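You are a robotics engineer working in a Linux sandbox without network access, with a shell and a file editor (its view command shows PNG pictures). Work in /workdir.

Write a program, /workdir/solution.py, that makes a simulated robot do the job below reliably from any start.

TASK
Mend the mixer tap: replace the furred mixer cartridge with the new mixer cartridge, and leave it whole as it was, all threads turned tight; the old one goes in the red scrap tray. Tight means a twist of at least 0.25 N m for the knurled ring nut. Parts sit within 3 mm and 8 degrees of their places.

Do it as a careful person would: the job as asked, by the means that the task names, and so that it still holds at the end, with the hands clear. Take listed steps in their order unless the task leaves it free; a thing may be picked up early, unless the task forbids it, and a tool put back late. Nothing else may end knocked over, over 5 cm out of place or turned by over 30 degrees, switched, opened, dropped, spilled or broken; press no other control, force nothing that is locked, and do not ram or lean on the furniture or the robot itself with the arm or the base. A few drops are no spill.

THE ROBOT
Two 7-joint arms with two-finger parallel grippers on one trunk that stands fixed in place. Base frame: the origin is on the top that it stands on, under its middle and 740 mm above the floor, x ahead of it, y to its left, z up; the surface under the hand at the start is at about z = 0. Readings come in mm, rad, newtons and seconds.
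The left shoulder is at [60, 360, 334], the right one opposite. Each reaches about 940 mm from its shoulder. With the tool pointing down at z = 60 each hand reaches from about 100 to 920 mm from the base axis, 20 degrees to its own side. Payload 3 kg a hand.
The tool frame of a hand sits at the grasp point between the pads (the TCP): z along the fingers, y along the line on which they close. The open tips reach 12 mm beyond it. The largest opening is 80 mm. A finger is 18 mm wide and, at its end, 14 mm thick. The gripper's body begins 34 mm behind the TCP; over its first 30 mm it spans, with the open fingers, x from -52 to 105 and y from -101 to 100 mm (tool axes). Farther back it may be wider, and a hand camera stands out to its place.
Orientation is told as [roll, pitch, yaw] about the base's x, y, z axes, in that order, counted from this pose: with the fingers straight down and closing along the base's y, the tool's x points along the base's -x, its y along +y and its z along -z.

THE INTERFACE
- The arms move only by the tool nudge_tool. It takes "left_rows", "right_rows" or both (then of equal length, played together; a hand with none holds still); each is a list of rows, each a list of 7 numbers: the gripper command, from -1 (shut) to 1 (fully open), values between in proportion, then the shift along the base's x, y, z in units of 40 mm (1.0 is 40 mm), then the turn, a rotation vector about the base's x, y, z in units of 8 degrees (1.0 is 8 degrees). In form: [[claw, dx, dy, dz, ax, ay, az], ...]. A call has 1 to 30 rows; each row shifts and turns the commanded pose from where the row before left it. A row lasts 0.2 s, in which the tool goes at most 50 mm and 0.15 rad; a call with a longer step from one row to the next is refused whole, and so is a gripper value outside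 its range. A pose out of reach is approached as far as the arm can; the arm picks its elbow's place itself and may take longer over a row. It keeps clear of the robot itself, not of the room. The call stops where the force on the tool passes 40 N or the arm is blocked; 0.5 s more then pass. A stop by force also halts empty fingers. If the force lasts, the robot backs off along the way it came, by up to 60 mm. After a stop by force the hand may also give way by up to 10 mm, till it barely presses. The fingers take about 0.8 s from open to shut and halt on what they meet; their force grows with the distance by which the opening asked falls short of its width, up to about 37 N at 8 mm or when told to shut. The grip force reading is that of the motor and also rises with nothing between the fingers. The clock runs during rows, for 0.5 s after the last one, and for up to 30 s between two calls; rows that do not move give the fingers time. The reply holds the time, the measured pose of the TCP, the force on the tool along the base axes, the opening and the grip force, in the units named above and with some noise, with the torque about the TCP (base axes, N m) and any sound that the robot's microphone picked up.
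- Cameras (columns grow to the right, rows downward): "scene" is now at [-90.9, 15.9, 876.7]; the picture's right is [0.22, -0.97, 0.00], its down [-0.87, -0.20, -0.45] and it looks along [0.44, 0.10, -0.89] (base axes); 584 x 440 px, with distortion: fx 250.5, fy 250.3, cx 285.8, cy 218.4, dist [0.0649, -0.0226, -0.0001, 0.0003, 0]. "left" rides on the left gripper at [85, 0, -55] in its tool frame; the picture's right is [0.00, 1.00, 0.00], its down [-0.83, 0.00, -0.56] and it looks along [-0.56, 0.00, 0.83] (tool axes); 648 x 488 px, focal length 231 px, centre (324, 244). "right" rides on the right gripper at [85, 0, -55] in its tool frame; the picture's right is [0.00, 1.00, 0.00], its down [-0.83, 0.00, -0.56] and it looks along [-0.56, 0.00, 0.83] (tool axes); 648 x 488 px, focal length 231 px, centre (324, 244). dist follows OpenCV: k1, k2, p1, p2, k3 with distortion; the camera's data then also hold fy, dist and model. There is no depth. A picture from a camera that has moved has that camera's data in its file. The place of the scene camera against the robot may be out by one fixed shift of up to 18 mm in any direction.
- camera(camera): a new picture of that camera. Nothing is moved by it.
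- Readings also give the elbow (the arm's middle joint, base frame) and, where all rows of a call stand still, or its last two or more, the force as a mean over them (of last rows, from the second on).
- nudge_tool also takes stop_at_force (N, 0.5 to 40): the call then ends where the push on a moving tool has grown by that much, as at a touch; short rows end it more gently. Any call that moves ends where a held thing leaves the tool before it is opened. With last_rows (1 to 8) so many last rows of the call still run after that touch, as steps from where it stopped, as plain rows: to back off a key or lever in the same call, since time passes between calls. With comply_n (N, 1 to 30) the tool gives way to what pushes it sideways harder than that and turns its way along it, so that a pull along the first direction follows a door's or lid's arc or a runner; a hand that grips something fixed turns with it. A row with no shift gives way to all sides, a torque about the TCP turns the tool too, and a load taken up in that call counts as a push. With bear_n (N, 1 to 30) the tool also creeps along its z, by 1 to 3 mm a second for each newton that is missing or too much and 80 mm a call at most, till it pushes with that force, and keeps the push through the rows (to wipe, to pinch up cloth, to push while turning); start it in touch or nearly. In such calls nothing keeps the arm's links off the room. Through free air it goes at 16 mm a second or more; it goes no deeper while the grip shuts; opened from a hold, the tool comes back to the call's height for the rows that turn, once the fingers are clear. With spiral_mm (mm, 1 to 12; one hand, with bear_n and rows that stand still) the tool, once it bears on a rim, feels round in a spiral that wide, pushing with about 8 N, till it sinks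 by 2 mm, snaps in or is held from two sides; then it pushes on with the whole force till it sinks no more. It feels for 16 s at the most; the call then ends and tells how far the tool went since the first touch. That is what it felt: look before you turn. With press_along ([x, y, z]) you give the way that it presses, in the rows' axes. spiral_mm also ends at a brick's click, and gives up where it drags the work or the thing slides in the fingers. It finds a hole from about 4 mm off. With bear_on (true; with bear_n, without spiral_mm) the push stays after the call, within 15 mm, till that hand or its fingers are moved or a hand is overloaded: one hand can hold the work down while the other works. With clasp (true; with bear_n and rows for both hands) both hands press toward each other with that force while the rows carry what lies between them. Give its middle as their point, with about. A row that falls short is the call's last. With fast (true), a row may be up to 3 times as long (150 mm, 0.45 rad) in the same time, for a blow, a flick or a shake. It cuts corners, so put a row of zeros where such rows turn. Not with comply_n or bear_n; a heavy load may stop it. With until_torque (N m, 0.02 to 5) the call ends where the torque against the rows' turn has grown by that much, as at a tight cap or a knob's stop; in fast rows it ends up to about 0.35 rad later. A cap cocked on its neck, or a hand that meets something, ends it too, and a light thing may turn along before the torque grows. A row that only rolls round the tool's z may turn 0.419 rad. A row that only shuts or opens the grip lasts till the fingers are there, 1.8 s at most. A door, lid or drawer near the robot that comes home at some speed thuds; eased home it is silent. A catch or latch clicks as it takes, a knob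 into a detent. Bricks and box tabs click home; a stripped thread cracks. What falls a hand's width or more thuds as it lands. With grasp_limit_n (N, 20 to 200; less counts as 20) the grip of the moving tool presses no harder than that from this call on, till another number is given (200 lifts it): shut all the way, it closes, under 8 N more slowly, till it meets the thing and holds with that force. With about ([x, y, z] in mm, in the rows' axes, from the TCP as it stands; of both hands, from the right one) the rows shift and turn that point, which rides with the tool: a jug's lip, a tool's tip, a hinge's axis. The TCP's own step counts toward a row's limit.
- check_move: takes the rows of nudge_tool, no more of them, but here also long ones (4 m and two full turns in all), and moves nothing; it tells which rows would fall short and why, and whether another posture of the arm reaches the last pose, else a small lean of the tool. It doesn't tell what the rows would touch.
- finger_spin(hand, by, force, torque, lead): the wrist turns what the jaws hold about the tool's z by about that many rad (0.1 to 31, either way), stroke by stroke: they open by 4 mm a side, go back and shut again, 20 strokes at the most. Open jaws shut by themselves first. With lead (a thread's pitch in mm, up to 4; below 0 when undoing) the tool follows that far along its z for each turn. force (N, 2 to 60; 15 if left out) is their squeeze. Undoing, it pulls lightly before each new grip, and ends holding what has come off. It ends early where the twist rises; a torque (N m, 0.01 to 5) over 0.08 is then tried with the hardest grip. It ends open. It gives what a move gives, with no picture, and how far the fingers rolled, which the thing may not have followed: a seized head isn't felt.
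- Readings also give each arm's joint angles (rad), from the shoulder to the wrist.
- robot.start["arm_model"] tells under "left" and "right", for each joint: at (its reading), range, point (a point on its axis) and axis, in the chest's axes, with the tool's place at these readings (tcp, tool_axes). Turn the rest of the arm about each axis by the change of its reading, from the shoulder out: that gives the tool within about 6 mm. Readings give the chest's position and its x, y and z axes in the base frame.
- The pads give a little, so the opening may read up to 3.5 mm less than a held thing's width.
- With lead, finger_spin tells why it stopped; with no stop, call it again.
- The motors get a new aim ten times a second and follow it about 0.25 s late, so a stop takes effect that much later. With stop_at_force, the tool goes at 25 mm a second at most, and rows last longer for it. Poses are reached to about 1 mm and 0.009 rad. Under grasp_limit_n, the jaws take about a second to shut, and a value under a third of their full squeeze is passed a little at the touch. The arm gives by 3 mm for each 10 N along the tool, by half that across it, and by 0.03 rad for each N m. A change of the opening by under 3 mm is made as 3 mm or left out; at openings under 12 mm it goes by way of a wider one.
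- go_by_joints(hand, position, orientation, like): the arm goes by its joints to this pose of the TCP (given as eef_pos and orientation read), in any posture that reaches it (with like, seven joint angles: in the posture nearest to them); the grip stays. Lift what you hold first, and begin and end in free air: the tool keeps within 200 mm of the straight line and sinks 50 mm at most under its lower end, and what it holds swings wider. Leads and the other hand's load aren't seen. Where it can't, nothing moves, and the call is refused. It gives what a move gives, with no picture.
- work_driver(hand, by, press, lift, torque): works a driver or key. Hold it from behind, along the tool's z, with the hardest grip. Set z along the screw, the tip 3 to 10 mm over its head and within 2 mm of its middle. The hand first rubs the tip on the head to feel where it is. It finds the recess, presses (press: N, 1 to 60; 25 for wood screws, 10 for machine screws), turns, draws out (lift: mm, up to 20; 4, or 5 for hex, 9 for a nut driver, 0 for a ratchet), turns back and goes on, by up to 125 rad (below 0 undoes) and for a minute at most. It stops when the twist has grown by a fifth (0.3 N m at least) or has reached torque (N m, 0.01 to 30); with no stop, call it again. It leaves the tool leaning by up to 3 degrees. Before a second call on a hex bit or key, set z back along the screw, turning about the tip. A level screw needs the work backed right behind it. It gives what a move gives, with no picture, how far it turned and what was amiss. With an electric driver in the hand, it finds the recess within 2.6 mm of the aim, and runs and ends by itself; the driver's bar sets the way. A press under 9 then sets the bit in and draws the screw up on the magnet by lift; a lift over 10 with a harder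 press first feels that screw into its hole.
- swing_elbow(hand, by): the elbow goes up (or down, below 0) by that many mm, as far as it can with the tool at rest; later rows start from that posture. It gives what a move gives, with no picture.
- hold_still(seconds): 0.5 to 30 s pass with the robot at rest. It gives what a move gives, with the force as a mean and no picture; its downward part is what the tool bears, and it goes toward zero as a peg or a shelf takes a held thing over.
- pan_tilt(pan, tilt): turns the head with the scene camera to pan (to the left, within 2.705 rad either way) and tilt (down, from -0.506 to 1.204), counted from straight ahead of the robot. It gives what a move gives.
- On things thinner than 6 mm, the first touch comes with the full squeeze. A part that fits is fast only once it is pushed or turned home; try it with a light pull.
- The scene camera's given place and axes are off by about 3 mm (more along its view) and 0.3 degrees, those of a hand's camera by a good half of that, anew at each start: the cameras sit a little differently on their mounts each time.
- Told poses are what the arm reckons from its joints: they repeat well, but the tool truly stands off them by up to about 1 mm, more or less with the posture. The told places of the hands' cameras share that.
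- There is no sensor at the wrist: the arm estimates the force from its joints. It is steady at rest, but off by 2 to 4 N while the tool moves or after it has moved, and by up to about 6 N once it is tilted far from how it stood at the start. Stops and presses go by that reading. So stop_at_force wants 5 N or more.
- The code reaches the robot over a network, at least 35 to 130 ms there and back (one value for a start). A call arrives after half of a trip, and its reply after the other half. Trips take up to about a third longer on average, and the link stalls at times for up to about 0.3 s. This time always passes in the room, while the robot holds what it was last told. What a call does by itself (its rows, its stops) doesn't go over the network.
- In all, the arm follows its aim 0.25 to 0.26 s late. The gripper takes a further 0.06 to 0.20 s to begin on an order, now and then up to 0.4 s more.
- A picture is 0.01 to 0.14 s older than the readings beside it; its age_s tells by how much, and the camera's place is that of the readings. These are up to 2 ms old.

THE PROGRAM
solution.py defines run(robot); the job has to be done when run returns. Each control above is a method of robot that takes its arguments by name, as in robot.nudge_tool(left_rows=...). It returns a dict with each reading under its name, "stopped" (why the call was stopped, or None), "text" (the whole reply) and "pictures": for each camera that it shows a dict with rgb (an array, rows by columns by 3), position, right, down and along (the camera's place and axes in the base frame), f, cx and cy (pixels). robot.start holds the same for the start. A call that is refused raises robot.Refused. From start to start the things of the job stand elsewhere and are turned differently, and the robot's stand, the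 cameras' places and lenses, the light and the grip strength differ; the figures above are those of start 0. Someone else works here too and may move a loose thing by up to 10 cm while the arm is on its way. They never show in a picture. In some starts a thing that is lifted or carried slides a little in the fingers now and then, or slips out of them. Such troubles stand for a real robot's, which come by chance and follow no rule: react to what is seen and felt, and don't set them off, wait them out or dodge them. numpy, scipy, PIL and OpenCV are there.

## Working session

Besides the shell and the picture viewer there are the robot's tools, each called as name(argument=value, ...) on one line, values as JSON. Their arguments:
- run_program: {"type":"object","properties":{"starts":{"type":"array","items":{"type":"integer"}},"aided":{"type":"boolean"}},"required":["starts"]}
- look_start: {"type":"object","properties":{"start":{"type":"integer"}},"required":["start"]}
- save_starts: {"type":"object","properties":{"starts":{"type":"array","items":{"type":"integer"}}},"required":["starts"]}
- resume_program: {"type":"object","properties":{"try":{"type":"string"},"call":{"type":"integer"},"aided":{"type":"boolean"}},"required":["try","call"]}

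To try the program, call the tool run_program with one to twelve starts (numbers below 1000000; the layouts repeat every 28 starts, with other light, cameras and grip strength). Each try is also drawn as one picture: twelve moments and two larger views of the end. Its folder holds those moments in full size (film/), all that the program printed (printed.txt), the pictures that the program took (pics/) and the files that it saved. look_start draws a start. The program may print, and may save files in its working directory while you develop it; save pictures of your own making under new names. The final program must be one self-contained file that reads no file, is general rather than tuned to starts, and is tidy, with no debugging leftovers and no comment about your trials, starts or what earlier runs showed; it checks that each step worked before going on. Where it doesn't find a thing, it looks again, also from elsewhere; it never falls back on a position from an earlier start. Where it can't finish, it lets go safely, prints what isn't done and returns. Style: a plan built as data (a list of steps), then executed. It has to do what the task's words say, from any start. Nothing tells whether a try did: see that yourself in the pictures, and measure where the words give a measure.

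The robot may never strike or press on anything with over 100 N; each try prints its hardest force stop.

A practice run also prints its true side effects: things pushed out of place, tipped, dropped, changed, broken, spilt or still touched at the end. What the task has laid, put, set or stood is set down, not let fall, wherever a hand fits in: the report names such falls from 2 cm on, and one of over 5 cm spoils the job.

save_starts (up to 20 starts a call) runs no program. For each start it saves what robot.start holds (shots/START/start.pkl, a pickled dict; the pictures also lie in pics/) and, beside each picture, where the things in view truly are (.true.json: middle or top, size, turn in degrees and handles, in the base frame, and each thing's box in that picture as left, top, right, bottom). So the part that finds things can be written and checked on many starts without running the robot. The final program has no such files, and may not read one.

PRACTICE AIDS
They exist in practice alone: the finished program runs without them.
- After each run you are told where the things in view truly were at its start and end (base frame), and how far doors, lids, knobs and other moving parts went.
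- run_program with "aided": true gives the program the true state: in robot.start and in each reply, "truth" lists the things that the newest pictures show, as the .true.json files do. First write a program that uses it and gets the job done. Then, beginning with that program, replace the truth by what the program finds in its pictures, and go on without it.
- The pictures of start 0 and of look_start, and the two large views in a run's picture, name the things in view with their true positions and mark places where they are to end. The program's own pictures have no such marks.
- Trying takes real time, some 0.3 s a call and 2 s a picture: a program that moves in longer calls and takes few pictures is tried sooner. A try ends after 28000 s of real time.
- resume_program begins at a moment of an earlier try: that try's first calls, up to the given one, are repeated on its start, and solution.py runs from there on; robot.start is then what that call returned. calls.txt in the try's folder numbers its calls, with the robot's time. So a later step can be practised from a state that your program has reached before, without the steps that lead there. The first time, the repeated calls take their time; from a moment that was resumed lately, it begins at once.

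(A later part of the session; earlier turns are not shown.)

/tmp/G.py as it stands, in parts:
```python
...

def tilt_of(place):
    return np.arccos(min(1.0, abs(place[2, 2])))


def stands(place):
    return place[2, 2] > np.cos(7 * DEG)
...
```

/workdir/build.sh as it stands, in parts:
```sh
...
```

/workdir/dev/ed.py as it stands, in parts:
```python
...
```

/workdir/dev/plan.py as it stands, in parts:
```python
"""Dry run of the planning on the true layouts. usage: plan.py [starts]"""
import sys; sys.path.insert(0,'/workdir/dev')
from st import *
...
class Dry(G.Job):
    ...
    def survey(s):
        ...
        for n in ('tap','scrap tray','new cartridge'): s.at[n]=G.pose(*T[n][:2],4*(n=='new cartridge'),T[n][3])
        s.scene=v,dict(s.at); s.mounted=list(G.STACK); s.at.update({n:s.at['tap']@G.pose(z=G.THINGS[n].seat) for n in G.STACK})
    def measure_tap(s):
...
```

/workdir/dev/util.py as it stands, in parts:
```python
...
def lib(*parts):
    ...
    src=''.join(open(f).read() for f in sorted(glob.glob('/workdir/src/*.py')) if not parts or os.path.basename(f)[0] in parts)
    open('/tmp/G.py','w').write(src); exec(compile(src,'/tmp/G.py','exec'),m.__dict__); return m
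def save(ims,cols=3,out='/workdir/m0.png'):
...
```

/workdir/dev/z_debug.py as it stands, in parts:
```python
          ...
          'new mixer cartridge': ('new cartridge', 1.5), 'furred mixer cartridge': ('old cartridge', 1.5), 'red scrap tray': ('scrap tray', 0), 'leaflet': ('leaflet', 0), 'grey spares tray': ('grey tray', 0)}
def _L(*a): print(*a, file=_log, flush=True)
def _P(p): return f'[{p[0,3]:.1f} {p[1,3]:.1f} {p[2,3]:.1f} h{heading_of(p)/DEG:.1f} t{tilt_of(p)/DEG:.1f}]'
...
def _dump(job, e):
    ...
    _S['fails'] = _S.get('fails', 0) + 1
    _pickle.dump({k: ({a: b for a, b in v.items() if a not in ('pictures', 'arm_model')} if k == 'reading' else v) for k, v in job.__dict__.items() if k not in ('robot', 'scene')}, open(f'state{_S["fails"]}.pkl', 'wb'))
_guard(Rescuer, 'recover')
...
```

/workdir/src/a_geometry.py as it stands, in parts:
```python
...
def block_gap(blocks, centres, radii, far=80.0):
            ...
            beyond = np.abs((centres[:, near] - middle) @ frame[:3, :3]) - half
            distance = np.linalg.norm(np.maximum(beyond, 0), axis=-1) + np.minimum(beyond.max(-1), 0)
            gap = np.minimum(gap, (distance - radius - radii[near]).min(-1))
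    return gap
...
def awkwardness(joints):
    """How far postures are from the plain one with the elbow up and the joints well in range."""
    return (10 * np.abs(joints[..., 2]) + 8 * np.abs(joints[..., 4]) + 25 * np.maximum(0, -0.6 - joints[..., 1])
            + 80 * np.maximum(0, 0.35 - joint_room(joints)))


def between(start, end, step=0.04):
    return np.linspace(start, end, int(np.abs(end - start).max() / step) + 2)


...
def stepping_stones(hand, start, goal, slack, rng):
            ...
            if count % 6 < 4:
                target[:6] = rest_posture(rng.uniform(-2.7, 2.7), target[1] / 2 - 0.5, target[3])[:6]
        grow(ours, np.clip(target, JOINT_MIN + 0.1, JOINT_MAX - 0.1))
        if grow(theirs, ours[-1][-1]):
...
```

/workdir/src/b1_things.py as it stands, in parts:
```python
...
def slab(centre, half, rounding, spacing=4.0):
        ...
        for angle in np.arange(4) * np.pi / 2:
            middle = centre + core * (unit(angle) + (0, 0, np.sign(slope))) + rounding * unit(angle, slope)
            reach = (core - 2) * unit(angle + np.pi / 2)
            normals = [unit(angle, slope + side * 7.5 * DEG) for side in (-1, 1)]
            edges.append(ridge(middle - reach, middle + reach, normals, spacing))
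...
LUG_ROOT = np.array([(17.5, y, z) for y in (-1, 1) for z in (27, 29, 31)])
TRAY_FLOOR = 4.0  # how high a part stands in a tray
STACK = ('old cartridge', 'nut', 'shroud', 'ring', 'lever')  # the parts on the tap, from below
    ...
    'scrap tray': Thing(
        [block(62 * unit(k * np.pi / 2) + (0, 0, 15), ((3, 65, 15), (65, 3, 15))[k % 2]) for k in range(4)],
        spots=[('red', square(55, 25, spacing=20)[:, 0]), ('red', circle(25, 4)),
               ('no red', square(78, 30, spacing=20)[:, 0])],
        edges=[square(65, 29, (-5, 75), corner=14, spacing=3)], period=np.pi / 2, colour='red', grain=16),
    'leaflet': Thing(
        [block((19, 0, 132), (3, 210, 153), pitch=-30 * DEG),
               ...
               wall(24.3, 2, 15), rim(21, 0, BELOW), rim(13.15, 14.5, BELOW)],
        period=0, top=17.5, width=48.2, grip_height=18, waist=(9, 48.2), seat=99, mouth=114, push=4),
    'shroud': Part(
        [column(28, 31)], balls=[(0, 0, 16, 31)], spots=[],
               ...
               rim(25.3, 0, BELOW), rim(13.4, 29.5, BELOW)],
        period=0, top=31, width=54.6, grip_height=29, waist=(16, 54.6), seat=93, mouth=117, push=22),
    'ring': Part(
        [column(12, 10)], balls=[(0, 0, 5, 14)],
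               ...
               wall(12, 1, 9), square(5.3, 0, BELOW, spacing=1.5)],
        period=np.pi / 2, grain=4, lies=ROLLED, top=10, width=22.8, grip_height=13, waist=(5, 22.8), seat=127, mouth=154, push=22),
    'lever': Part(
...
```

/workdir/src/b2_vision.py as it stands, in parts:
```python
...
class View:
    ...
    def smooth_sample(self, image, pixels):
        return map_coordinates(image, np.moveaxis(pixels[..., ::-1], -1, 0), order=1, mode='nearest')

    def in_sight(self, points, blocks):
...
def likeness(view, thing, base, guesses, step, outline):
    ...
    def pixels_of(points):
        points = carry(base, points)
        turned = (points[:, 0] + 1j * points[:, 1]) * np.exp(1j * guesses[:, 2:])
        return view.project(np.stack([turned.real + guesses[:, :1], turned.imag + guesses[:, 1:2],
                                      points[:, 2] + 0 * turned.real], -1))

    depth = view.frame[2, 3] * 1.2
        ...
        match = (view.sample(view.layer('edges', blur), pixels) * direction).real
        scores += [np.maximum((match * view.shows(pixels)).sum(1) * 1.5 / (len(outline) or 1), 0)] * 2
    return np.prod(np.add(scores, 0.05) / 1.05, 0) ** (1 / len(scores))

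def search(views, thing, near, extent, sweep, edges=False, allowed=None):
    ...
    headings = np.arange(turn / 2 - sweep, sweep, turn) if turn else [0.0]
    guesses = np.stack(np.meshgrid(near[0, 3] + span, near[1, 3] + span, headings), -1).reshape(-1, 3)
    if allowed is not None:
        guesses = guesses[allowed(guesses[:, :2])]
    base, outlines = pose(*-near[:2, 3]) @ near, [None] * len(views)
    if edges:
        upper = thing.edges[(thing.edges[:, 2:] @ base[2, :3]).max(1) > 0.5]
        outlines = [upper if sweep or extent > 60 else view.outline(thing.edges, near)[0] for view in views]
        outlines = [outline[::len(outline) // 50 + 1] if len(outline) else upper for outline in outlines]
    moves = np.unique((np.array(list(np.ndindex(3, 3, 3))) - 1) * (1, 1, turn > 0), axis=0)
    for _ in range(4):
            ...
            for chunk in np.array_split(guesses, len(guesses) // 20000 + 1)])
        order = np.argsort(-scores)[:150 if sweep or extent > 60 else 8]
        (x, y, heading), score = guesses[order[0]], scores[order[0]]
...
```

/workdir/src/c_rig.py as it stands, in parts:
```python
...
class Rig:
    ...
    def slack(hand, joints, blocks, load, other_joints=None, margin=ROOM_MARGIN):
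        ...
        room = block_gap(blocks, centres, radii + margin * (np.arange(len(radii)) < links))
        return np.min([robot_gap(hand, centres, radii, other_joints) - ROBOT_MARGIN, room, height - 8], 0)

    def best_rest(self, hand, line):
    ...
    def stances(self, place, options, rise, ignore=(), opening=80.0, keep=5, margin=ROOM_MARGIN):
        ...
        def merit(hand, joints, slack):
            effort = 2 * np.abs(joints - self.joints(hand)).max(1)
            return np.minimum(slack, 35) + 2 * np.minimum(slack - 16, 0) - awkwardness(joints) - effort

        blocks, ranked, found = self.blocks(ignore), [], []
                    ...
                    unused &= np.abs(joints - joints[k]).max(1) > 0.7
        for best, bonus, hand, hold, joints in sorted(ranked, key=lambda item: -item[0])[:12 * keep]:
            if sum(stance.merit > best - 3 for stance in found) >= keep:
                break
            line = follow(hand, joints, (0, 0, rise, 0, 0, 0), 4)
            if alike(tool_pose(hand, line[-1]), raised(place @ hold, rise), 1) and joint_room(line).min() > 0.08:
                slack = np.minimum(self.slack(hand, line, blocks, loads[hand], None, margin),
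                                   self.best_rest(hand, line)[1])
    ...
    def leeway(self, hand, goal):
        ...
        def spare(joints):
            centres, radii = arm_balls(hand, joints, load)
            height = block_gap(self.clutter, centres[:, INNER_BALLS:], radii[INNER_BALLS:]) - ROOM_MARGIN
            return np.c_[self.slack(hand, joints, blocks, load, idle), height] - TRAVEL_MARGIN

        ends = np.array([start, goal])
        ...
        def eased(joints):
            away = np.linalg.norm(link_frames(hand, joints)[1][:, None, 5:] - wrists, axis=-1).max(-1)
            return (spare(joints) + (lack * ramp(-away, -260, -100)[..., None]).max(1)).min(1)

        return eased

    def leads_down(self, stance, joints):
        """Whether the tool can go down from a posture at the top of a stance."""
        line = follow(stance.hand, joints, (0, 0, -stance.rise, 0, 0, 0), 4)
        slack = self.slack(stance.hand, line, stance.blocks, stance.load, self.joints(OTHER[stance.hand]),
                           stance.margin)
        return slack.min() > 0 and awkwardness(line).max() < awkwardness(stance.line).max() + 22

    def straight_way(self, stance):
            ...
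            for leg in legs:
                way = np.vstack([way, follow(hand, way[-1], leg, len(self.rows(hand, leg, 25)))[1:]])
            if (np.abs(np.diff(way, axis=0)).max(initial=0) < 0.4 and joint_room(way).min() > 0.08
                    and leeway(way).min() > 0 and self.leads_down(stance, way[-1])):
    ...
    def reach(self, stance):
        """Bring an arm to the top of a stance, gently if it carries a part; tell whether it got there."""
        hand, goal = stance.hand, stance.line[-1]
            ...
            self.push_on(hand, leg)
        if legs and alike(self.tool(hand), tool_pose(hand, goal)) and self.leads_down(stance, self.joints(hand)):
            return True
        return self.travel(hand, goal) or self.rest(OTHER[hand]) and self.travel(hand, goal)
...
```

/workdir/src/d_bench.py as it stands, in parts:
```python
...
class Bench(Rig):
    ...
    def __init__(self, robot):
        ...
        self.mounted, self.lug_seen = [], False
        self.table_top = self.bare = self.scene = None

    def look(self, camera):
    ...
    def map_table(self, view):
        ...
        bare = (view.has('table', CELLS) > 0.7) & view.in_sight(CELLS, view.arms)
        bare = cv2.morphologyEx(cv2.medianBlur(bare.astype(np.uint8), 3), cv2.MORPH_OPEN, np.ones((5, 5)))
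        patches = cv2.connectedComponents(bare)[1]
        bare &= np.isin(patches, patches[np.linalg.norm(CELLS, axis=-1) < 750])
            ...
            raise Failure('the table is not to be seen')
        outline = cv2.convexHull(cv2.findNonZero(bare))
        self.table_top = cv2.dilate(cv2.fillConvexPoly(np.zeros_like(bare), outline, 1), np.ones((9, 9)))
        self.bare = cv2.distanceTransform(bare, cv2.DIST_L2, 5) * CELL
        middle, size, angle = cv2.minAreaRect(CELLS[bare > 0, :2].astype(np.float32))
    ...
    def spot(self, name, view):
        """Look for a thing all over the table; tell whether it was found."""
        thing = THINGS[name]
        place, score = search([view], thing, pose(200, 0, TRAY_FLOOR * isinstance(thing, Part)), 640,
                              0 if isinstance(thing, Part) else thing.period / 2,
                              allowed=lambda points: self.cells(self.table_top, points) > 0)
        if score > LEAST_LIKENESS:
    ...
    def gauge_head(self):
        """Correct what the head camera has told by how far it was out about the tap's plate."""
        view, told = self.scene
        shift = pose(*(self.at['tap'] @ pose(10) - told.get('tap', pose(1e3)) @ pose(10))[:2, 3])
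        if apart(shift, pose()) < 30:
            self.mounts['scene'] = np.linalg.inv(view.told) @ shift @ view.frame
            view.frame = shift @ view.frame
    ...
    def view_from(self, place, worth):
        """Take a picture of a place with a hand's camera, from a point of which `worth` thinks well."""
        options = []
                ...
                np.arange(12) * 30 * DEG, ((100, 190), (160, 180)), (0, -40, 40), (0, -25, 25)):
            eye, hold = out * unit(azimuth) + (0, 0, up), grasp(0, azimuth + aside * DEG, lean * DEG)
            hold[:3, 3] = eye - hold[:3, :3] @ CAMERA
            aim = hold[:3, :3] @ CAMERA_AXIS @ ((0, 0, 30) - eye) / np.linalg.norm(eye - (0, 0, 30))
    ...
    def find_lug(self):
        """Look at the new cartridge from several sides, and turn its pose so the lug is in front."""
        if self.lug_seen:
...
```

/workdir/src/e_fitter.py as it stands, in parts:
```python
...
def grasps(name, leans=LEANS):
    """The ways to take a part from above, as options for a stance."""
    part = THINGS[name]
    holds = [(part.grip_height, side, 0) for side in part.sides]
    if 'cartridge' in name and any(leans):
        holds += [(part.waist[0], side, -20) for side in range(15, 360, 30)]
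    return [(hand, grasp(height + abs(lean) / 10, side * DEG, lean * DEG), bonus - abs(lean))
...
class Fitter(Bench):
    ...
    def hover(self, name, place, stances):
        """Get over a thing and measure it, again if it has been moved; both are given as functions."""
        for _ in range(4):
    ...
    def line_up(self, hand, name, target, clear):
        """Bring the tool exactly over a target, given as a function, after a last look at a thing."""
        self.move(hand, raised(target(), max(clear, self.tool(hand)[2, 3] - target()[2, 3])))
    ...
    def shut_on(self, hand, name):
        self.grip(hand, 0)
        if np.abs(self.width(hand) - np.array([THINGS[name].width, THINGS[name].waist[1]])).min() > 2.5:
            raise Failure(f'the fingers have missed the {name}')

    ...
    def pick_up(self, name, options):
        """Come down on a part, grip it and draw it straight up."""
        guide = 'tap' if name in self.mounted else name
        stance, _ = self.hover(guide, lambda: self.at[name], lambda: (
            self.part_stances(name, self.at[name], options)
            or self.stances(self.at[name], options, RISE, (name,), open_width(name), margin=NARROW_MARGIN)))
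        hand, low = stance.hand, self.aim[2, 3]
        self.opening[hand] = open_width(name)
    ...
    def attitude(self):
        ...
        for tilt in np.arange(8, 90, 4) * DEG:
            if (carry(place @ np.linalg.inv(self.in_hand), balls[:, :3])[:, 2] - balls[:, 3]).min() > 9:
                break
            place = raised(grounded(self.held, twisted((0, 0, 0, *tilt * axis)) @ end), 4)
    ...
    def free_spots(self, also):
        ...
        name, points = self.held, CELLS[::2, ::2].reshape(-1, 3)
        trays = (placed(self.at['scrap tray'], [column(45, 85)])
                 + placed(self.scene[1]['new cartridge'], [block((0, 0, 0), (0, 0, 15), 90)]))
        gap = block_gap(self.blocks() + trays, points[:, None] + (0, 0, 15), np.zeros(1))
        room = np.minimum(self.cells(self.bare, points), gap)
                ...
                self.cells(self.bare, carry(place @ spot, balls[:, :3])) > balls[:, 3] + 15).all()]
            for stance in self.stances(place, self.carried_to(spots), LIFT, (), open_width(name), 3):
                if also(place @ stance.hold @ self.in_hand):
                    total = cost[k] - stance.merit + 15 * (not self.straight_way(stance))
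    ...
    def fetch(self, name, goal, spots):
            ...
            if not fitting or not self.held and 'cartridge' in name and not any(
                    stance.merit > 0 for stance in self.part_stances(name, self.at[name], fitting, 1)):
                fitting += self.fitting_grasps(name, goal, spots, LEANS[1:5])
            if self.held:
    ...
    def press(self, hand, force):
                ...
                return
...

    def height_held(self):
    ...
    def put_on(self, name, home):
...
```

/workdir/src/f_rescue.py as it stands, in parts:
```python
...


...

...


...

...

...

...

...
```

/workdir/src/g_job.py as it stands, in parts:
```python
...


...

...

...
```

```bash
cd /workdir; cp -r src /tmp/src_v5; cat > /tmp/e7.py <<'E'
import sys; sys.path.insert(0,'/workdir/dev')
from ed import *
# ---- geometry
sub('a', """            distance = np.linalg.norm(np.maximum(beyond, 0), axis=-1) + np.minimum(beyond.max(-1), 0)
""", """            outside = np.linalg.norm(np.maximum(beyond, 0), axis=-1)
            distance = outside + np.minimum(beyond.max(-1), 0)
""")
sub('a', """    return (10 * np.abs(joints[..., 2]) + 8 * np.abs(joints[..., 4]) + 25 * np.maximum(0, -0.6 - joints[..., 1])
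""", """    return (10 * np.abs(joints[..., 2]) + 8 * np.abs(joints[..., 4])
            + 25 * np.maximum(0, -0.6 - joints[..., 1])
""")
sub('a', """                target[:6] = rest_posture(rng.uniform(-2.7, 2.7), target[1] / 2 - 0.5, target[3])[:6]
""", """                outward = rng.uniform(-2.7, 2.7)
                target[:6] = rest_posture(outward, target[1] / 2 - 0.5, target[3])[:6]
""")
sub('a', """def between(start, end, step=0.04):
""", """def between(start, end, step=0.04):
    \"\"\"The postures on the straight way, by the joints, from one to another.\"\"\"
""")
# ---- things
sub('b1', """            middle = centre + core * (unit(angle) + (0, 0, np.sign(slope))) + rounding * unit(angle, slope)
""", """            middle = centre + core * (unit(angle) + (0, 0, np.sign(slope)))
            middle += rounding * unit(angle, slope)
""")
sub('b1', """        [block(62 * unit(k * np.pi / 2) + (0, 0, 15), ((3, 65, 15), (65, 3, 15))[k % 2]) for k in range(4)],
""", """        [block((side, 0, 15), (3, 65, 15)) for side in (-62, 62)]
        + [block((0, side, 15), (65, 3, 15)) for side in (-62, 62)],
""")
sub('b1', """spacing=3)], period=np.pi / 2, colour='red', grain=16),""", """spacing=3)],
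        period=np.pi / 2, colour='red', grain=16),""")
sub('b1', """waist=(9, 48.2), seat=99""", """waist=(9, 48.2),
        seat=99""")
sub('b1', """waist=(16, 54.6), seat=93""", """waist=(16, 54.6),
        seat=93""")
sub('b1', """        period=np.pi / 2, grain=4, lies=ROLLED, top=10, width=22.8, grip_height=13, waist=(5, 22.8), seat=127""",
"""        period=np.pi / 2, grain=4, top=10, width=22.8, grip_height=13, waist=(5, 22.8), lies=ROLLED,
        seat=127""")
# ---- vision
sub('b2', """        return map_coordinates(image, np.moveaxis(pixels[..., ::-1], -1, 0), order=1, mode='nearest')
""", """        rows_columns = np.moveaxis(pixels[..., ::-1], -1, 0)
        return map_coordinates(image, rows_columns, order=1, mode='nearest')
""")
sub('b2', """        scores += [np.maximum((match * view.shows(pixels)).sum(1) * 1.5 / (len(outline) or 1), 0)] * 2
""", """        match = (match * view.shows(pixels)).sum(1) / (len(outline) or 1)
        scores += [np.maximum(1.5 * match, 0)] * 2
""")
sub('b2', """        turned = (points[:, 0] + 1j * points[:, 1]) * np.exp(1j * guesses[:, 2:])
        return view.project(np.stack([turned.real + guesses[:, :1], turned.imag + guesses[:, 1:2],
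                                      points[:, 2] + 0 * turned.real], -1))
""", """        level = (points[:, 0] + 1j * points[:, 1]) * np.exp(1j * guesses[:, 2:])
        return view.project(np.stack([level.real + guesses[:, :1], level.imag + guesses[:, 1:2],
                                      points[:, 2] + 0 * level.real], -1))
""")
sub('b2', """    guesses = np.stack(np.meshgrid(near[0, 3] + span, near[1, 3] + span, headings), -1).reshape(-1, 3)
""", """    guesses = np.stack(np.meshgrid(span, span, headings), -1).reshape(-1, 3) + (*near[:2, 3], 0)
""")
sub('b2', """        outlines = [upper if sweep or extent > 60 else view.outline(thing.edges, near)[0] for view in views]
        outlines = [outline[::len(outline) // 50 + 1] if len(outline) else upper for outline in outlines]
""", """        outlines = [upper if wide else view.outline(thing.edges, near)[0] for view in views]
        outlines = [line[::len(line) // 50 + 1] if len(line) else upper for line in outlines]
""")
sub('b2', """    base, outlines = pose(*-near[:2, 3]) @ near, [None] * len(views)
""", """    base, outlines, wide = pose(*-near[:2, 3]) @ near, [None] * len(views), sweep or extent > 60
""")
sub('b2', "[:150 if sweep or extent > 60 else 8]", "[:150 if wide else 8]")
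# ---- rig
sub('c', """        return np.min([robot_gap(hand, centres, radii, other_joints) - ROBOT_MARGIN, room, height - 8], 0)
""", """        own = robot_gap(hand, centres, radii, other_joints) - ROBOT_MARGIN
        return np.min([own, room, height - 8], 0)
""")
sub('c', """            effort = 2 * np.abs(joints - self.joints(hand)).max(1)
            return np.minimum(slack, 35) + 2 * np.minimum(slack - 16, 0) - awkwardness(joints) - effort
""", """            effort = 2 * np.abs(joints - self.joints(hand)).max(1) + awkwardness(joints)
            return np.minimum(slack, 35) + 2 * np.minimum(slack - 16, 0) - effort
""")
sub('c', """        for best, bonus, hand, hold, joints in sorted(ranked, key=lambda item: -item[0])[:12 * keep]:
""", """        ranked.sort(key=lambda item: -item[0])
        for best, bonus, hand, hold, joints in ranked[:12 * keep]:
""")
sub('c', """            if alike(tool_pose(hand, line[-1]), raised(place @ hold, rise), 1) and joint_room(line).min() > 0.08:
""", """            if (alike(tool_pose(hand, line[-1]), raised(place @ hold, rise), 1)
                    and joint_room(line).min() > 0.08):
""")
sub('c', """            height = block_gap(self.clutter, centres[:, INNER_BALLS:], radii[INNER_BALLS:]) - ROOM_MARGIN
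            return np.c_[self.slack(hand, joints, blocks, load, idle), height] - TRAVEL_MARGIN
""", """            above = block_gap(self.clutter, centres[:, INNER_BALLS:], radii[INNER_BALLS:])
            slack = self.slack(hand, joints, blocks, load, idle)
            return np.c_[slack, above - ROOM_MARGIN] - TRAVEL_MARGIN
""")
sub('c', """            away = np.linalg.norm(link_frames(hand, joints)[1][:, None, 5:] - wrists, axis=-1).max(-1)
            return (spare(joints) + (lack * ramp(-away, -260, -100)[..., None]).max(1)).min(1)
""", """            away = np.linalg.norm(link_frames(hand, joints)[1][:, None, 5:] - wrists, axis=-1)
            nearness = ramp(-away.max(-1, keepdims=True), -260, -100)
            return (spare(joints) + (lack * nearness).max(1)).min(1)
""")
sub('c', """        line = follow(stance.hand, joints, (0, 0, -stance.rise, 0, 0, 0), 4)
        slack = self.slack(stance.hand, line, stance.blocks, stance.load, self.joints(OTHER[stance.hand]),
                           stance.margin)
""", """        hand, idle = stance.hand, self.joints(OTHER[stance.hand])
        line = follow(hand, joints, (0, 0, -stance.rise, 0, 0, 0), 4)
        slack = self.slack(hand, line, stance.blocks, stance.load, idle, stance.margin)
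""")
sub('c', """                way = np.vstack([way, follow(hand, way[-1], leg, len(self.rows(hand, leg, 25)))[1:]])
""", """                parts = len(self.rows(hand, leg, 25))
                way = np.vstack([way, follow(hand, way[-1], leg, parts)[1:]])
""")
sub('c', '"""Bring an arm to the top of a stance, gently if it carries a part; tell whether it got there."""',
 '"""Bring an arm to the top of a stance, gently if it is laden; tell whether it got there."""')
sub('c', """        if legs and alike(self.tool(hand), tool_pose(hand, goal)) and self.leads_down(stance, self.joints(hand)):
""", """        if (legs and alike(self.tool(hand), tool_pose(hand, goal))
                and self.leads_down(stance, self.joints(hand))):
""")
# ---- bench
sub('d', """        bare = cv2.morphologyEx(cv2.medianBlur(bare.astype(np.uint8), 3), cv2.MORPH_OPEN, np.ones((5, 5)))
""", """        bare = cv2.medianBlur(bare.astype(np.uint8), 3)
        bare = cv2.morphologyEx(bare, cv2.MORPH_OPEN, np.ones((5, 5)))
""")
sub('d', """        outline = cv2.convexHull(cv2.findNonZero(bare))
        self.table_top = cv2.dilate(cv2.fillConvexPoly(np.zeros_like(bare), outline, 1), np.ones((9, 9)))
""", """        hull = cv2.fillConvexPoly(np.zeros_like(bare), cv2.convexHull(cv2.findNonZero(bare)), 1)
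        self.table_top = cv2.dilate(hull, np.ones((9, 9)))
""")
sub('d', """        thing = THINGS[name]
        place, score = search([view], thing, pose(200, 0, TRAY_FLOOR * isinstance(thing, Part)), 640,
                              0 if isinstance(thing, Part) else thing.period / 2,
""", """        thing = THINGS[name]
        height, sweep = (TRAY_FLOOR, 0) if isinstance(thing, Part) else (0, thing.period / 2)
        place, score = search([view], thing, pose(200, 0, height), 640, sweep,
""")
sub('d', '''"""Take a picture of a place with a hand's camera, from a point of which `worth` thinks well."""''',
 '''"""Take a picture of a place with a hand's camera, from a point that `worth` rates high."""''')
sub('d', """            eye, hold = out * unit(azimuth) + (0, 0, up), grasp(0, azimuth + aside * DEG, lean * DEG)
""", """            eye = out * unit(azimuth) + (0, 0, up)
            hold = grasp(0, azimuth + aside * DEG, lean * DEG)
""")
sub('d', '"""Look at the new cartridge from several sides, and turn its pose so the lug is in front."""',
 '"""Look at the new cartridge from several sides, till its lug is known to be in front."""')
sub('d', """        self.table_top = self.bare = self.scene = None
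""", """        self.table_top = self.bare = None  # maps over the CELLS
        self.first_view, self.first_places = None, {}  # what the head saw at the start
""")
sub('d', """        view, told = self.scene
        shift = pose(*(self.at['tap'] @ pose(10) - told.get('tap', pose(1e3)) @ pose(10))[:2, 3])
        if apart(shift, pose()) < 30:
""", """        view, told = self.first_view, self.first_places
        shift = pose(*((self.at['tap'] - told['tap']) @ pose(PLATE_MIDDLE))[:2, 3])
        if apart(shift, pose()) < 30:
""")
sub('b1', "TRAY_FLOOR = 4.0", "PLATE_MIDDLE = 10.0  # how far in front of the tap's axis the middle of its plate is\nTRAY_FLOOR = 4.0")
# ---- fitter
sub('e', '''"""Get over a thing and measure it, again if it has been moved; both are given as functions."""''',
 '''"""Get over a thing and measure it, again if it has been moved.

        `place` and `stances` are functions, since both change with the thing's pose.
        """''')
sub('e', '"""Bring the tool exactly over a target, given as a function, after a last look at a thing."""',
 '"""Bring the tool exactly over a target (a function), after a last look at a thing."""')
sub('e', """        self.grip(hand, 0)
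        if np.abs(self.width(hand) - np.array([THINGS[name].width, THINGS[name].waist[1]])).min() > 2.5:
""", """        part = THINGS[name]
        self.grip(hand, 0)
        if all(abs(self.width(hand) - width) > 2.5 for width in (part.width, part.waist[1])):
""")
sub('e', """        guide = 'tap' if name in self.mounted else name
        stance, _ = self.hover(guide, lambda: self.at[name], lambda: (
            self.part_stances(name, self.at[name], options)
            or self.stances(self.at[name], options, RISE, (name,), open_width(name), margin=NARROW_MARGIN)))
""", """        def stances():
            return self.part_stances(name, self.at[name], options) or self.stances(
                self.at[name], options, RISE, (name,), open_width(name), margin=NARROW_MARGIN)

        guide = 'tap' if name in self.mounted else name
        stance, _ = self.hover(guide, lambda: self.at[name], stances)
""")
sub('e', """            if (carry(place @ np.linalg.inv(self.in_hand), balls[:, :3])[:, 2] - balls[:, 3]).min() > 9:
""", """            centres = carry(place @ np.linalg.inv(self.in_hand), balls[:, :3])
            if (centres[:, 2] - balls[:, 3]).min() > 9:
""")
sub('e', """            for stance in self.stances(place, self.carried_to(spots), LIFT, (), open_width(name), 3):
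""", """            options = self.carried_to(spots)
            for stance in self.stances(place, options, LIFT, (), open_width(name), 3):
""")
sub('e', "self.scene[1]['new cartridge']", "self.first_places['new cartridge']")
sub('e', """        trays = (placed(self.at['scrap tray'], [column(45, 85)])
                 + placed(self.first_places['new cartridge'], [block((0, 0, 0), (0, 0, 15), 90)]))
""", """        trays = placed(self.at['scrap tray'], [column(45, 85)])
        trays += placed(self.first_places['new cartridge'], [block((0, 0, 0), (0, 0, 15), 90)])
""")
sub('e', """                    stance.merit > 0 for stance in self.part_stances(name, self.at[name], fitting, 1)):
""", """                    way.merit > 0 for way in self.part_stances(name, self.at[name], fitting, 1)):
""")
sub('e', """            self.step(hand, (*np.clip(0.1 * felt[:2], -0.8, 0.8), -np.clip((force - felt[2]) / 5, 0.6, 1.5)))
""", """            down = np.clip((force - felt[2]) / 5, 0.6, 1.5)
            self.step(hand, (*np.clip(0.1 * felt[:2], -0.8, 0.8), -down))
""")
sub('e', """        self.in_hand = self.in_hand @ max((spot.T for spot, _ in spots),
                                          key=lambda spot: np.trace(stance.hold @ self.in_hand @ spot))
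""", """        self.in_hand = max((self.in_hand @ spot.T for spot, _ in spots),
                           key=lambda in_hand: np.trace(stance.hold @ in_hand))
""")
sub('e', """        seen, quality = best_fit([view], THINGS[name].edges, [raised(self.at[name], up) for up in (0, 6, 12)],
                                 (0.4, 0.4, 4, 0, 0, 0.1))
""", """        starts = [raised(self.at[name], up) for up in (0, 6, 12)]
        seen, quality = best_fit([view], THINGS[name].edges, starts, (0.4, 0.4, 4, 0, 0, 0.1))
""")
# ---- rescue
between('f', "def fallen_grasps", "class Rescuer", '''def fallen_grasps(name, place):
    """The ways to take a part as it lies, as options for a stance."""
    part, flip, lever = THINGS[name], overturned(name), name == 'lever'
    if place[2, 2] > 0.7:
        return grasps(name, (*LEANS, 60, -60))
    if place[2, 2] < -0.7:
        height, sides = part.grip_height, part.sides
        if lever:
            height, sides = 25, [middle + k * 20 for middle in (90, 270) for k in range(-3, 4)]
        holds = [(flip @ grasp(height, side * DEG, lean * DEG),
                  -abs(lean) - 20 * abs(np.cos(side * DEG))) for side in sides for lean in LEANS]
    else:
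        # On its side it is taken across its waist, the hand leaning to the end that will be on top.
        end = flip if lever else np.eye(4)
        leans, rolls = ((70, 80), (0,)) if lever else ((40, 55, 70, 80, 90), (0, -20, 20))
        waist, up = carry(end, np.array([0, 0, part.waist[0]]))[2], (place @ end)[2]
        side = np.arctan2(-up[1], -up[0])
        holds = [(end @ grasp(waist, side + roll * DEG, -lean * DEG) @ pose(z=-5, heading=turn),
                  -abs(lean - 70) - 2 * abs(roll) - 25 * turn)
                 for lean, roll, turn in product(leans, rolls, (0, np.pi))]
    return [(hand, hold, bonus) for hand in HANDS for hold, bonus in holds]


''')
sub('f', '"""Pass the held part to the other hand, which takes it from the far end with crossed fingers."""',
 '"""Pass the held part to the other hand, which takes its far end with crossed fingers."""')
between('f', "    def best_match", "    def examine", '''    def best_match(self, name, views, guesses, extent):
        """The pose near one of the guesses that fits the pictures best, and how well it does."""
        part, fits = THINGS[name], [(guesses[0], 0.0)]
        blocks, centres = self.blocks() if extent else [], np.array(part.balls)[None, :, :3]
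        found = [search(views, part, guess, extent, 0, True) for guess in guesses]
        free = [guess for guess, _ in sorted(found, key=lambda fit: -fit[1])
                if block_gap(blocks, carry(guess, centres), np.full(len(part.balls), 2)) > 0]
        for guess in free[:5]:
            place, _, quality = fit_edges(views, part.edges, guess, (4, 4, 4, 0.08, 0.08, 0.15),
                                          (6, 4, 2, 1.5))
            if quality:
                outlines = [view.outline(part.edges, place)[0] for view in views]
                looks = [likeness(view, part, place, np.zeros((1, 3)), 1, outline)
                         for view, outline in zip(views, outlines)]
                fits.append((place, quality + np.mean(looks)))
        return best_of(fits)

    def match(self, name, views, near, extent):
        """Try every way in which a part may lie round a place: flat, leaning, or on the tap."""
        part, tap, fits = THINGS[name], self.at['tap'], []
        for turns in rests(name):
            guesses = [pose(*near[:2, 3], z) @ rest for rest in turns for z in (2, 14)]
            fits.append(self.best_match(name, views, guesses, extent))
        if best_of(fits)[1] < SURE_MATCH:
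            for flat, _ in fits[:4]:
                guesses = [pose(*near[:2, 3], 4) @ grounded(name, tilt @ flat) for tilt in TILTS]
                fits.append(self.best_match(name, views, guesses, extent))
        if apart(near, tap) < 60:
            guesses = [pose(*tap[:2, 3], z, heading_of(self.astray[name]))
                       for z in np.arange(part.seat, part.mouth + 5, 4)]
            fits.append(self.best_match(name, views, guesses, 0))
        return best_of(fits)

''')
sub('f', "SURE_MATCH, LEAST_MATCH = 1.28, 1.08\n", """SURE_MATCH, LEAST_MATCH = 1.28, 1.08
TILTS = [twisted((0, 0, 0, *angle * unit(k * 30 * DEG)))
         for angle in (0.3, 0.6, 0.85) for k in range(12)]
""")
sub('f', '"""Where a part may lie: where it was lost, where the head sees a change, where it cannot see."""',
 '"""Where a part may lie: where it was lost, where the head sees a change or cannot see."""')
sub('f', "self.scene[0].light", "self.first_view.light")
sub('f', """                fit = self.examine(name, pose(*middle_of(name, fit[0])[:2], 70 * on_tap(fit[0])), 25)
""", """                nearer = pose(*middle_of(name, fit[0])[:2], 70 * on_tap(fit[0]))
                fit = self.examine(name, nearer, 25)
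""")
sub('f', """                    self.at[name] = pose(*place[:2, 3], TRAY_FLOOR * (place[2, 3] > 2), heading_of(place))
""", """                    height = TRAY_FLOOR * (place[2, 3] > TRAY_FLOOR / 2)
                    self.at[name] = pose(*place[:2, 3], height, heading_of(place))
""")
# ---- job
sub('g', """        self.scene = view, {name: place for name, place in self.at.items()}
        for view in self.lookouts() if missing else ():
            missing = [name for name in missing if not self.spot(name, view)]
            if not missing:
                break
        for name in set(missing) - {'leaflet'}:
            raise Failure(f'the {name} is not to be seen')
""", """        self.first_view = view
        for view in self.lookouts() if missing else ():
            missing = [name for name in missing if not self.spot(name, view)]
            if not missing:
                break
        if set(missing) - {'leaflet'}:
            raise Failure(f'not to be seen: {", ".join(missing)}')
        self.first_places = dict(self.at)
""")
sub('g', """        places = [self.at['tap'] @ pose(10, heading=k * np.pi / 2) @ pose(-10) for k in range(4)]
        fits = [fit_edges(views, lever.edges, raised(place, lever.seat), (2, 2, 2, 0.04, 0.04, 0.1))[2]
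                for place in places]
""", """        places = [self.at['tap'] @ pose(PLATE_MIDDLE, heading=k * np.pi / 2) @ pose(-PLATE_MIDDLE)
                  for k in range(4)]
        fits = [fit_edges(views, lever.edges, raised(place, lever.seat),
                          (2, 2, 2, 0.04, 0.04, 0.1))[2] for place in places]
""")
sub('g', """        place, correction, quality = fit_edges(
            views, THINGS['tap'].edges, self.at['tap'], (5, 5, 0, 0, 0, 0.1), (7, 4, 2, 1.5), 'green',
            MOUNT_PLAY)
""", """        place, correction, quality = fit_edges(
            views, THINGS['tap'].edges, self.at['tap'], (5, 5, 0, 0, 0, 0.1), (7, 4, 2, 1.5),
            'green', MOUNT_PLAY)
""")
sub('g', '"""Get the open fingers round the nut, at the start of a stroke; tell how long strokes may be."""',
 '"""Grip the nut for one stroke after the other, and yield how long each may be."""')
sub('g', """                        self.put_at('new cartridge', self.seat('new cartridge') @ pose(heading=-4 * DEG))
""", """                        self.at['new cartridge'] = turned(self.seat('new cartridge'), -LUG_PLAY)
""")
sub('g', "TIGHT = 0.42  # N m\n", "TIGHT = 0.42  # N m\nLUG_PLAY = 4 * DEG  # so far the nut may take the cartridge along\n")
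sub('g', """        for action in (self.get_clear, self.park, self.lower_and_open, self.get_clear, self.withdraw):
            try:
                if self.held or action in (self.get_clear, self.withdraw):
""", """        put_down = self.park, self.lower_and_open
        for action in (self.get_clear, *put_down, self.get_clear, self.withdraw):
            try:
                if self.held or action not in put_down:
""")
sub('/workdir/dev/z_debug.py', "('robot', 'scene')", "('robot', 'first_view')")
sub('/workdir/dev/plan.py', "s.scene=v,dict(s.at);", "s.first_view,s.first_places=v,dict(s.at);")
E
python3 /tmp/e7.py; ./build.sh; awk 'length>100{print FILENAME":"FNR": "$0}' src/*.py; grep -n "self.scene" src/*.py
```

```text
2143 solution.py
```

```bash
cd /workdir; cat > /tmp/e8.py <<'E'
import sys; sys.path.insert(0,'/workdir/dev')
from ed import *
sub('g', "        self.first_view = view\n", "        self.first_view, self.first_places = view, dict(self.at)\n")
sub('g', "        self.first_places = dict(self.at)\n", "        self.spares_tray = self.at['new cartridge']\n")
sub('e', "self.first_places['new cartridge']", "self.spares_tray")
sub('d', """        self.first_view, self.first_places = None, {}  # what the head saw at the start
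""", """        self.first_view, self.first_places = None, {}  # what the head saw at the start
        self.spares_tray = None  # where the new cartridge stood then
""")
sub('d', """        shift = pose(*((self.at['tap'] - told['tap']) @ pose(PLATE_MIDDLE))[:2, 3])
""", """        if 'tap' not in told:
            return
        shift = pose(*((self.at['tap'] - told['tap']) @ pose(PLATE_MIDDLE))[:2, 3])
""")
sub('/workdir/dev/plan.py', "s.first_view,s.first_places=v,dict(s.at);", "s.first_view,s.first_places=v,dict(s.at); s.spares_tray=s.at['new cartridge'];")
E
python3 /tmp/e8.py; ./build.sh final; cat > dev/unused.py <<'E'
import ast,collections,builtins
src=open('/workdir/solution.py').read(); T=ast.parse(src)
loads=collections.Counter(n.id for n in ast.walk(T) if isinstance(n,ast.Name) and isinstance(n.ctx,ast.Load))
attrs=collections.Counter(n.attr for n in ast.walk(T) if isinstance(n,ast.Attribute) and isinstance(n.ctx,ast.Load))
defined=set(dir(builtins))
for n in ast.walk(T):
    if isinstance(n,(ast.FunctionDef,ast.ClassDef)):
        defined.add(n.name)
        if not loads[n.name] and not attrs[n.name] and not n.name.startswith('__') and n.name!='run': print('unused def',n.name)
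    if isinstance(n,ast.arg): defined.add(n.arg)
    if isinstance(n,ast.ExceptHandler) and n.name: defined.add(n.name)
    if isinstance(n,(ast.Import,ast.ImportFrom)):
        for a in n.names:
            defined.add(a.asname or a.name)
            if not loads[a.asname or a.name]: print('unused import',a.name)
    if isinstance(n,ast.Name) and isinstance(n.ctx,ast.Store):
        defined.add(n.id)
        if not loads[n.id] and not attrs[n.id] and n.id!='_': print('unused name',n.id,n.lineno)
    if isinstance(n,ast.Attribute) and isinstance(n.ctx,ast.Store) and not attrs[n.attr]: print('unused attr',n.attr)
    if isinstance(n,ast.FunctionDef):
        L={m.id for m in ast.walk(n) if isinstance(m,ast.Name) and isinstance(m.ctx,ast.Load)}
        for m in ast.walk(n):
            k=m.id if isinstance(m,ast.Name) and isinstance(m.ctx,ast.Store) else m.arg if isinstance(m,ast.arg) else None
            if k and k not in L and k not in ('_','self'): print('unused local',n.name,k,m.lineno)
print('undefined',set(loads)-defined)
E
python3 dev/unused.py; ./build.sh; OMP_NUM_THREADS=1 python3 dev/plan.py 20 21 22 23 24 25 26 27 | cut -c1-260
```

```text
2050 solution.py
unused def tilt_of
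undefined set()
2146 solution.py
20: 27s | r29| r33 r33j @500,-210| r33 r8 @360,-170| r34 r33j @600,-230| r161 r32 @540,-390| r42 r19 @234,-51| r90| r21 r33| r50 r32| r162 128deg| r50 r33j| r26 r31| r50 r33j||
21: 51s | r29| r34 r27 @400,-30| r34 r32 @460,-130| r34 r25 @400,-190| r162 r30 @560,-150| r42 r18 @237,-58| r81 r36| r-4L30 r26L30 [15s]| r46 r30| r163 128deg| r42 r33| r47 r33| r47 r26||
22: 15s | l30| l34 l32 @640,170| l34 l29 @640,-90| l33 l24 @380,110| l162 l33 @580,-170| l46 l28 @440,272| l91| l50 l33| l50 l32| l162 128deg| l43 l29| l46 l33| l50 l33||
23: 24s | r28| r33 r33 @460,-90| r34 r27 @480,-190| r34 r23 @320,270| r162 r26 @560,-130| r44 r22 @279,-65| r88 r32| r-6L15 r29L15| r44 r21| r161 128deg| r45 r31| r45 r32| r51 r33||
24: 30s | r29| r34 r19 @360,-150| r34 r33 @460,-210| r34 r33 @560,-230| r162 r9 @280,250| r42 r19 @223,-44| r80 r34| r0L15 r29L15| r14 r34| r162 128deg| r51 r33| r50 r33| r37 r32||
25: 34s | r28| r34 r28 @440,-50| r34 r28 @500,-150| r34 r29 @420,-190| r162 r32 @580,-190| r46 r25 @278,-49| r82 l34L25| r-13L15 r29L15| r49 r33j| r162 128deg| r46 r33| r45 r31| r48 r28||
26: 54s | r28| r33 r18 @300,170| r34 r25 @440,-70| r34 r28 @360,-110| r162 r29 @480,-150| r42 r20 @206,-28| r74 r34| r-21L30 r26L30j [32s]| r38 r12| r160 128deg| r43 r33| r42 r33| r36 r33||
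27: 74s | r29| r33 r24 @420,-250| r34 r32j @580,-270| r33 r32j @500,-330| r161 r32 @560,-470| r19L15 r3L15 @231,-135 [36s]| r90 r47| r7L15 r30L15| r48 r32j| r162 128deg| r50 r32j| r49 r33j| r41 r33j||
```

```bash
cd /workdir; python3 - <<'E'
import sys; sys.path.insert(0,'/workdir/dev')
from ed import *
sub('a', """def tilt_of(place):
    return np.arccos(min(1.0, abs(place[2, 2])))


""", "")
sub('/workdir/dev/z_debug.py', "def _L(*a)", "def tilt_of(place): return np.arccos(min(1.0, abs(place[2, 2])))\ndef _L(*a)")
sub('/workdir/dev/util.py', "exec(compile(src,'/tmp/G.py','exec'),m.__dict__);", "exec(compile(src,'/tmp/G.py','exec'),m.__dict__); m.tilt_of=lambda p:np.arccos(min(1.0,abs(p[2,2])));")
E
./build.sh
```

```text
2143 solution.py
```

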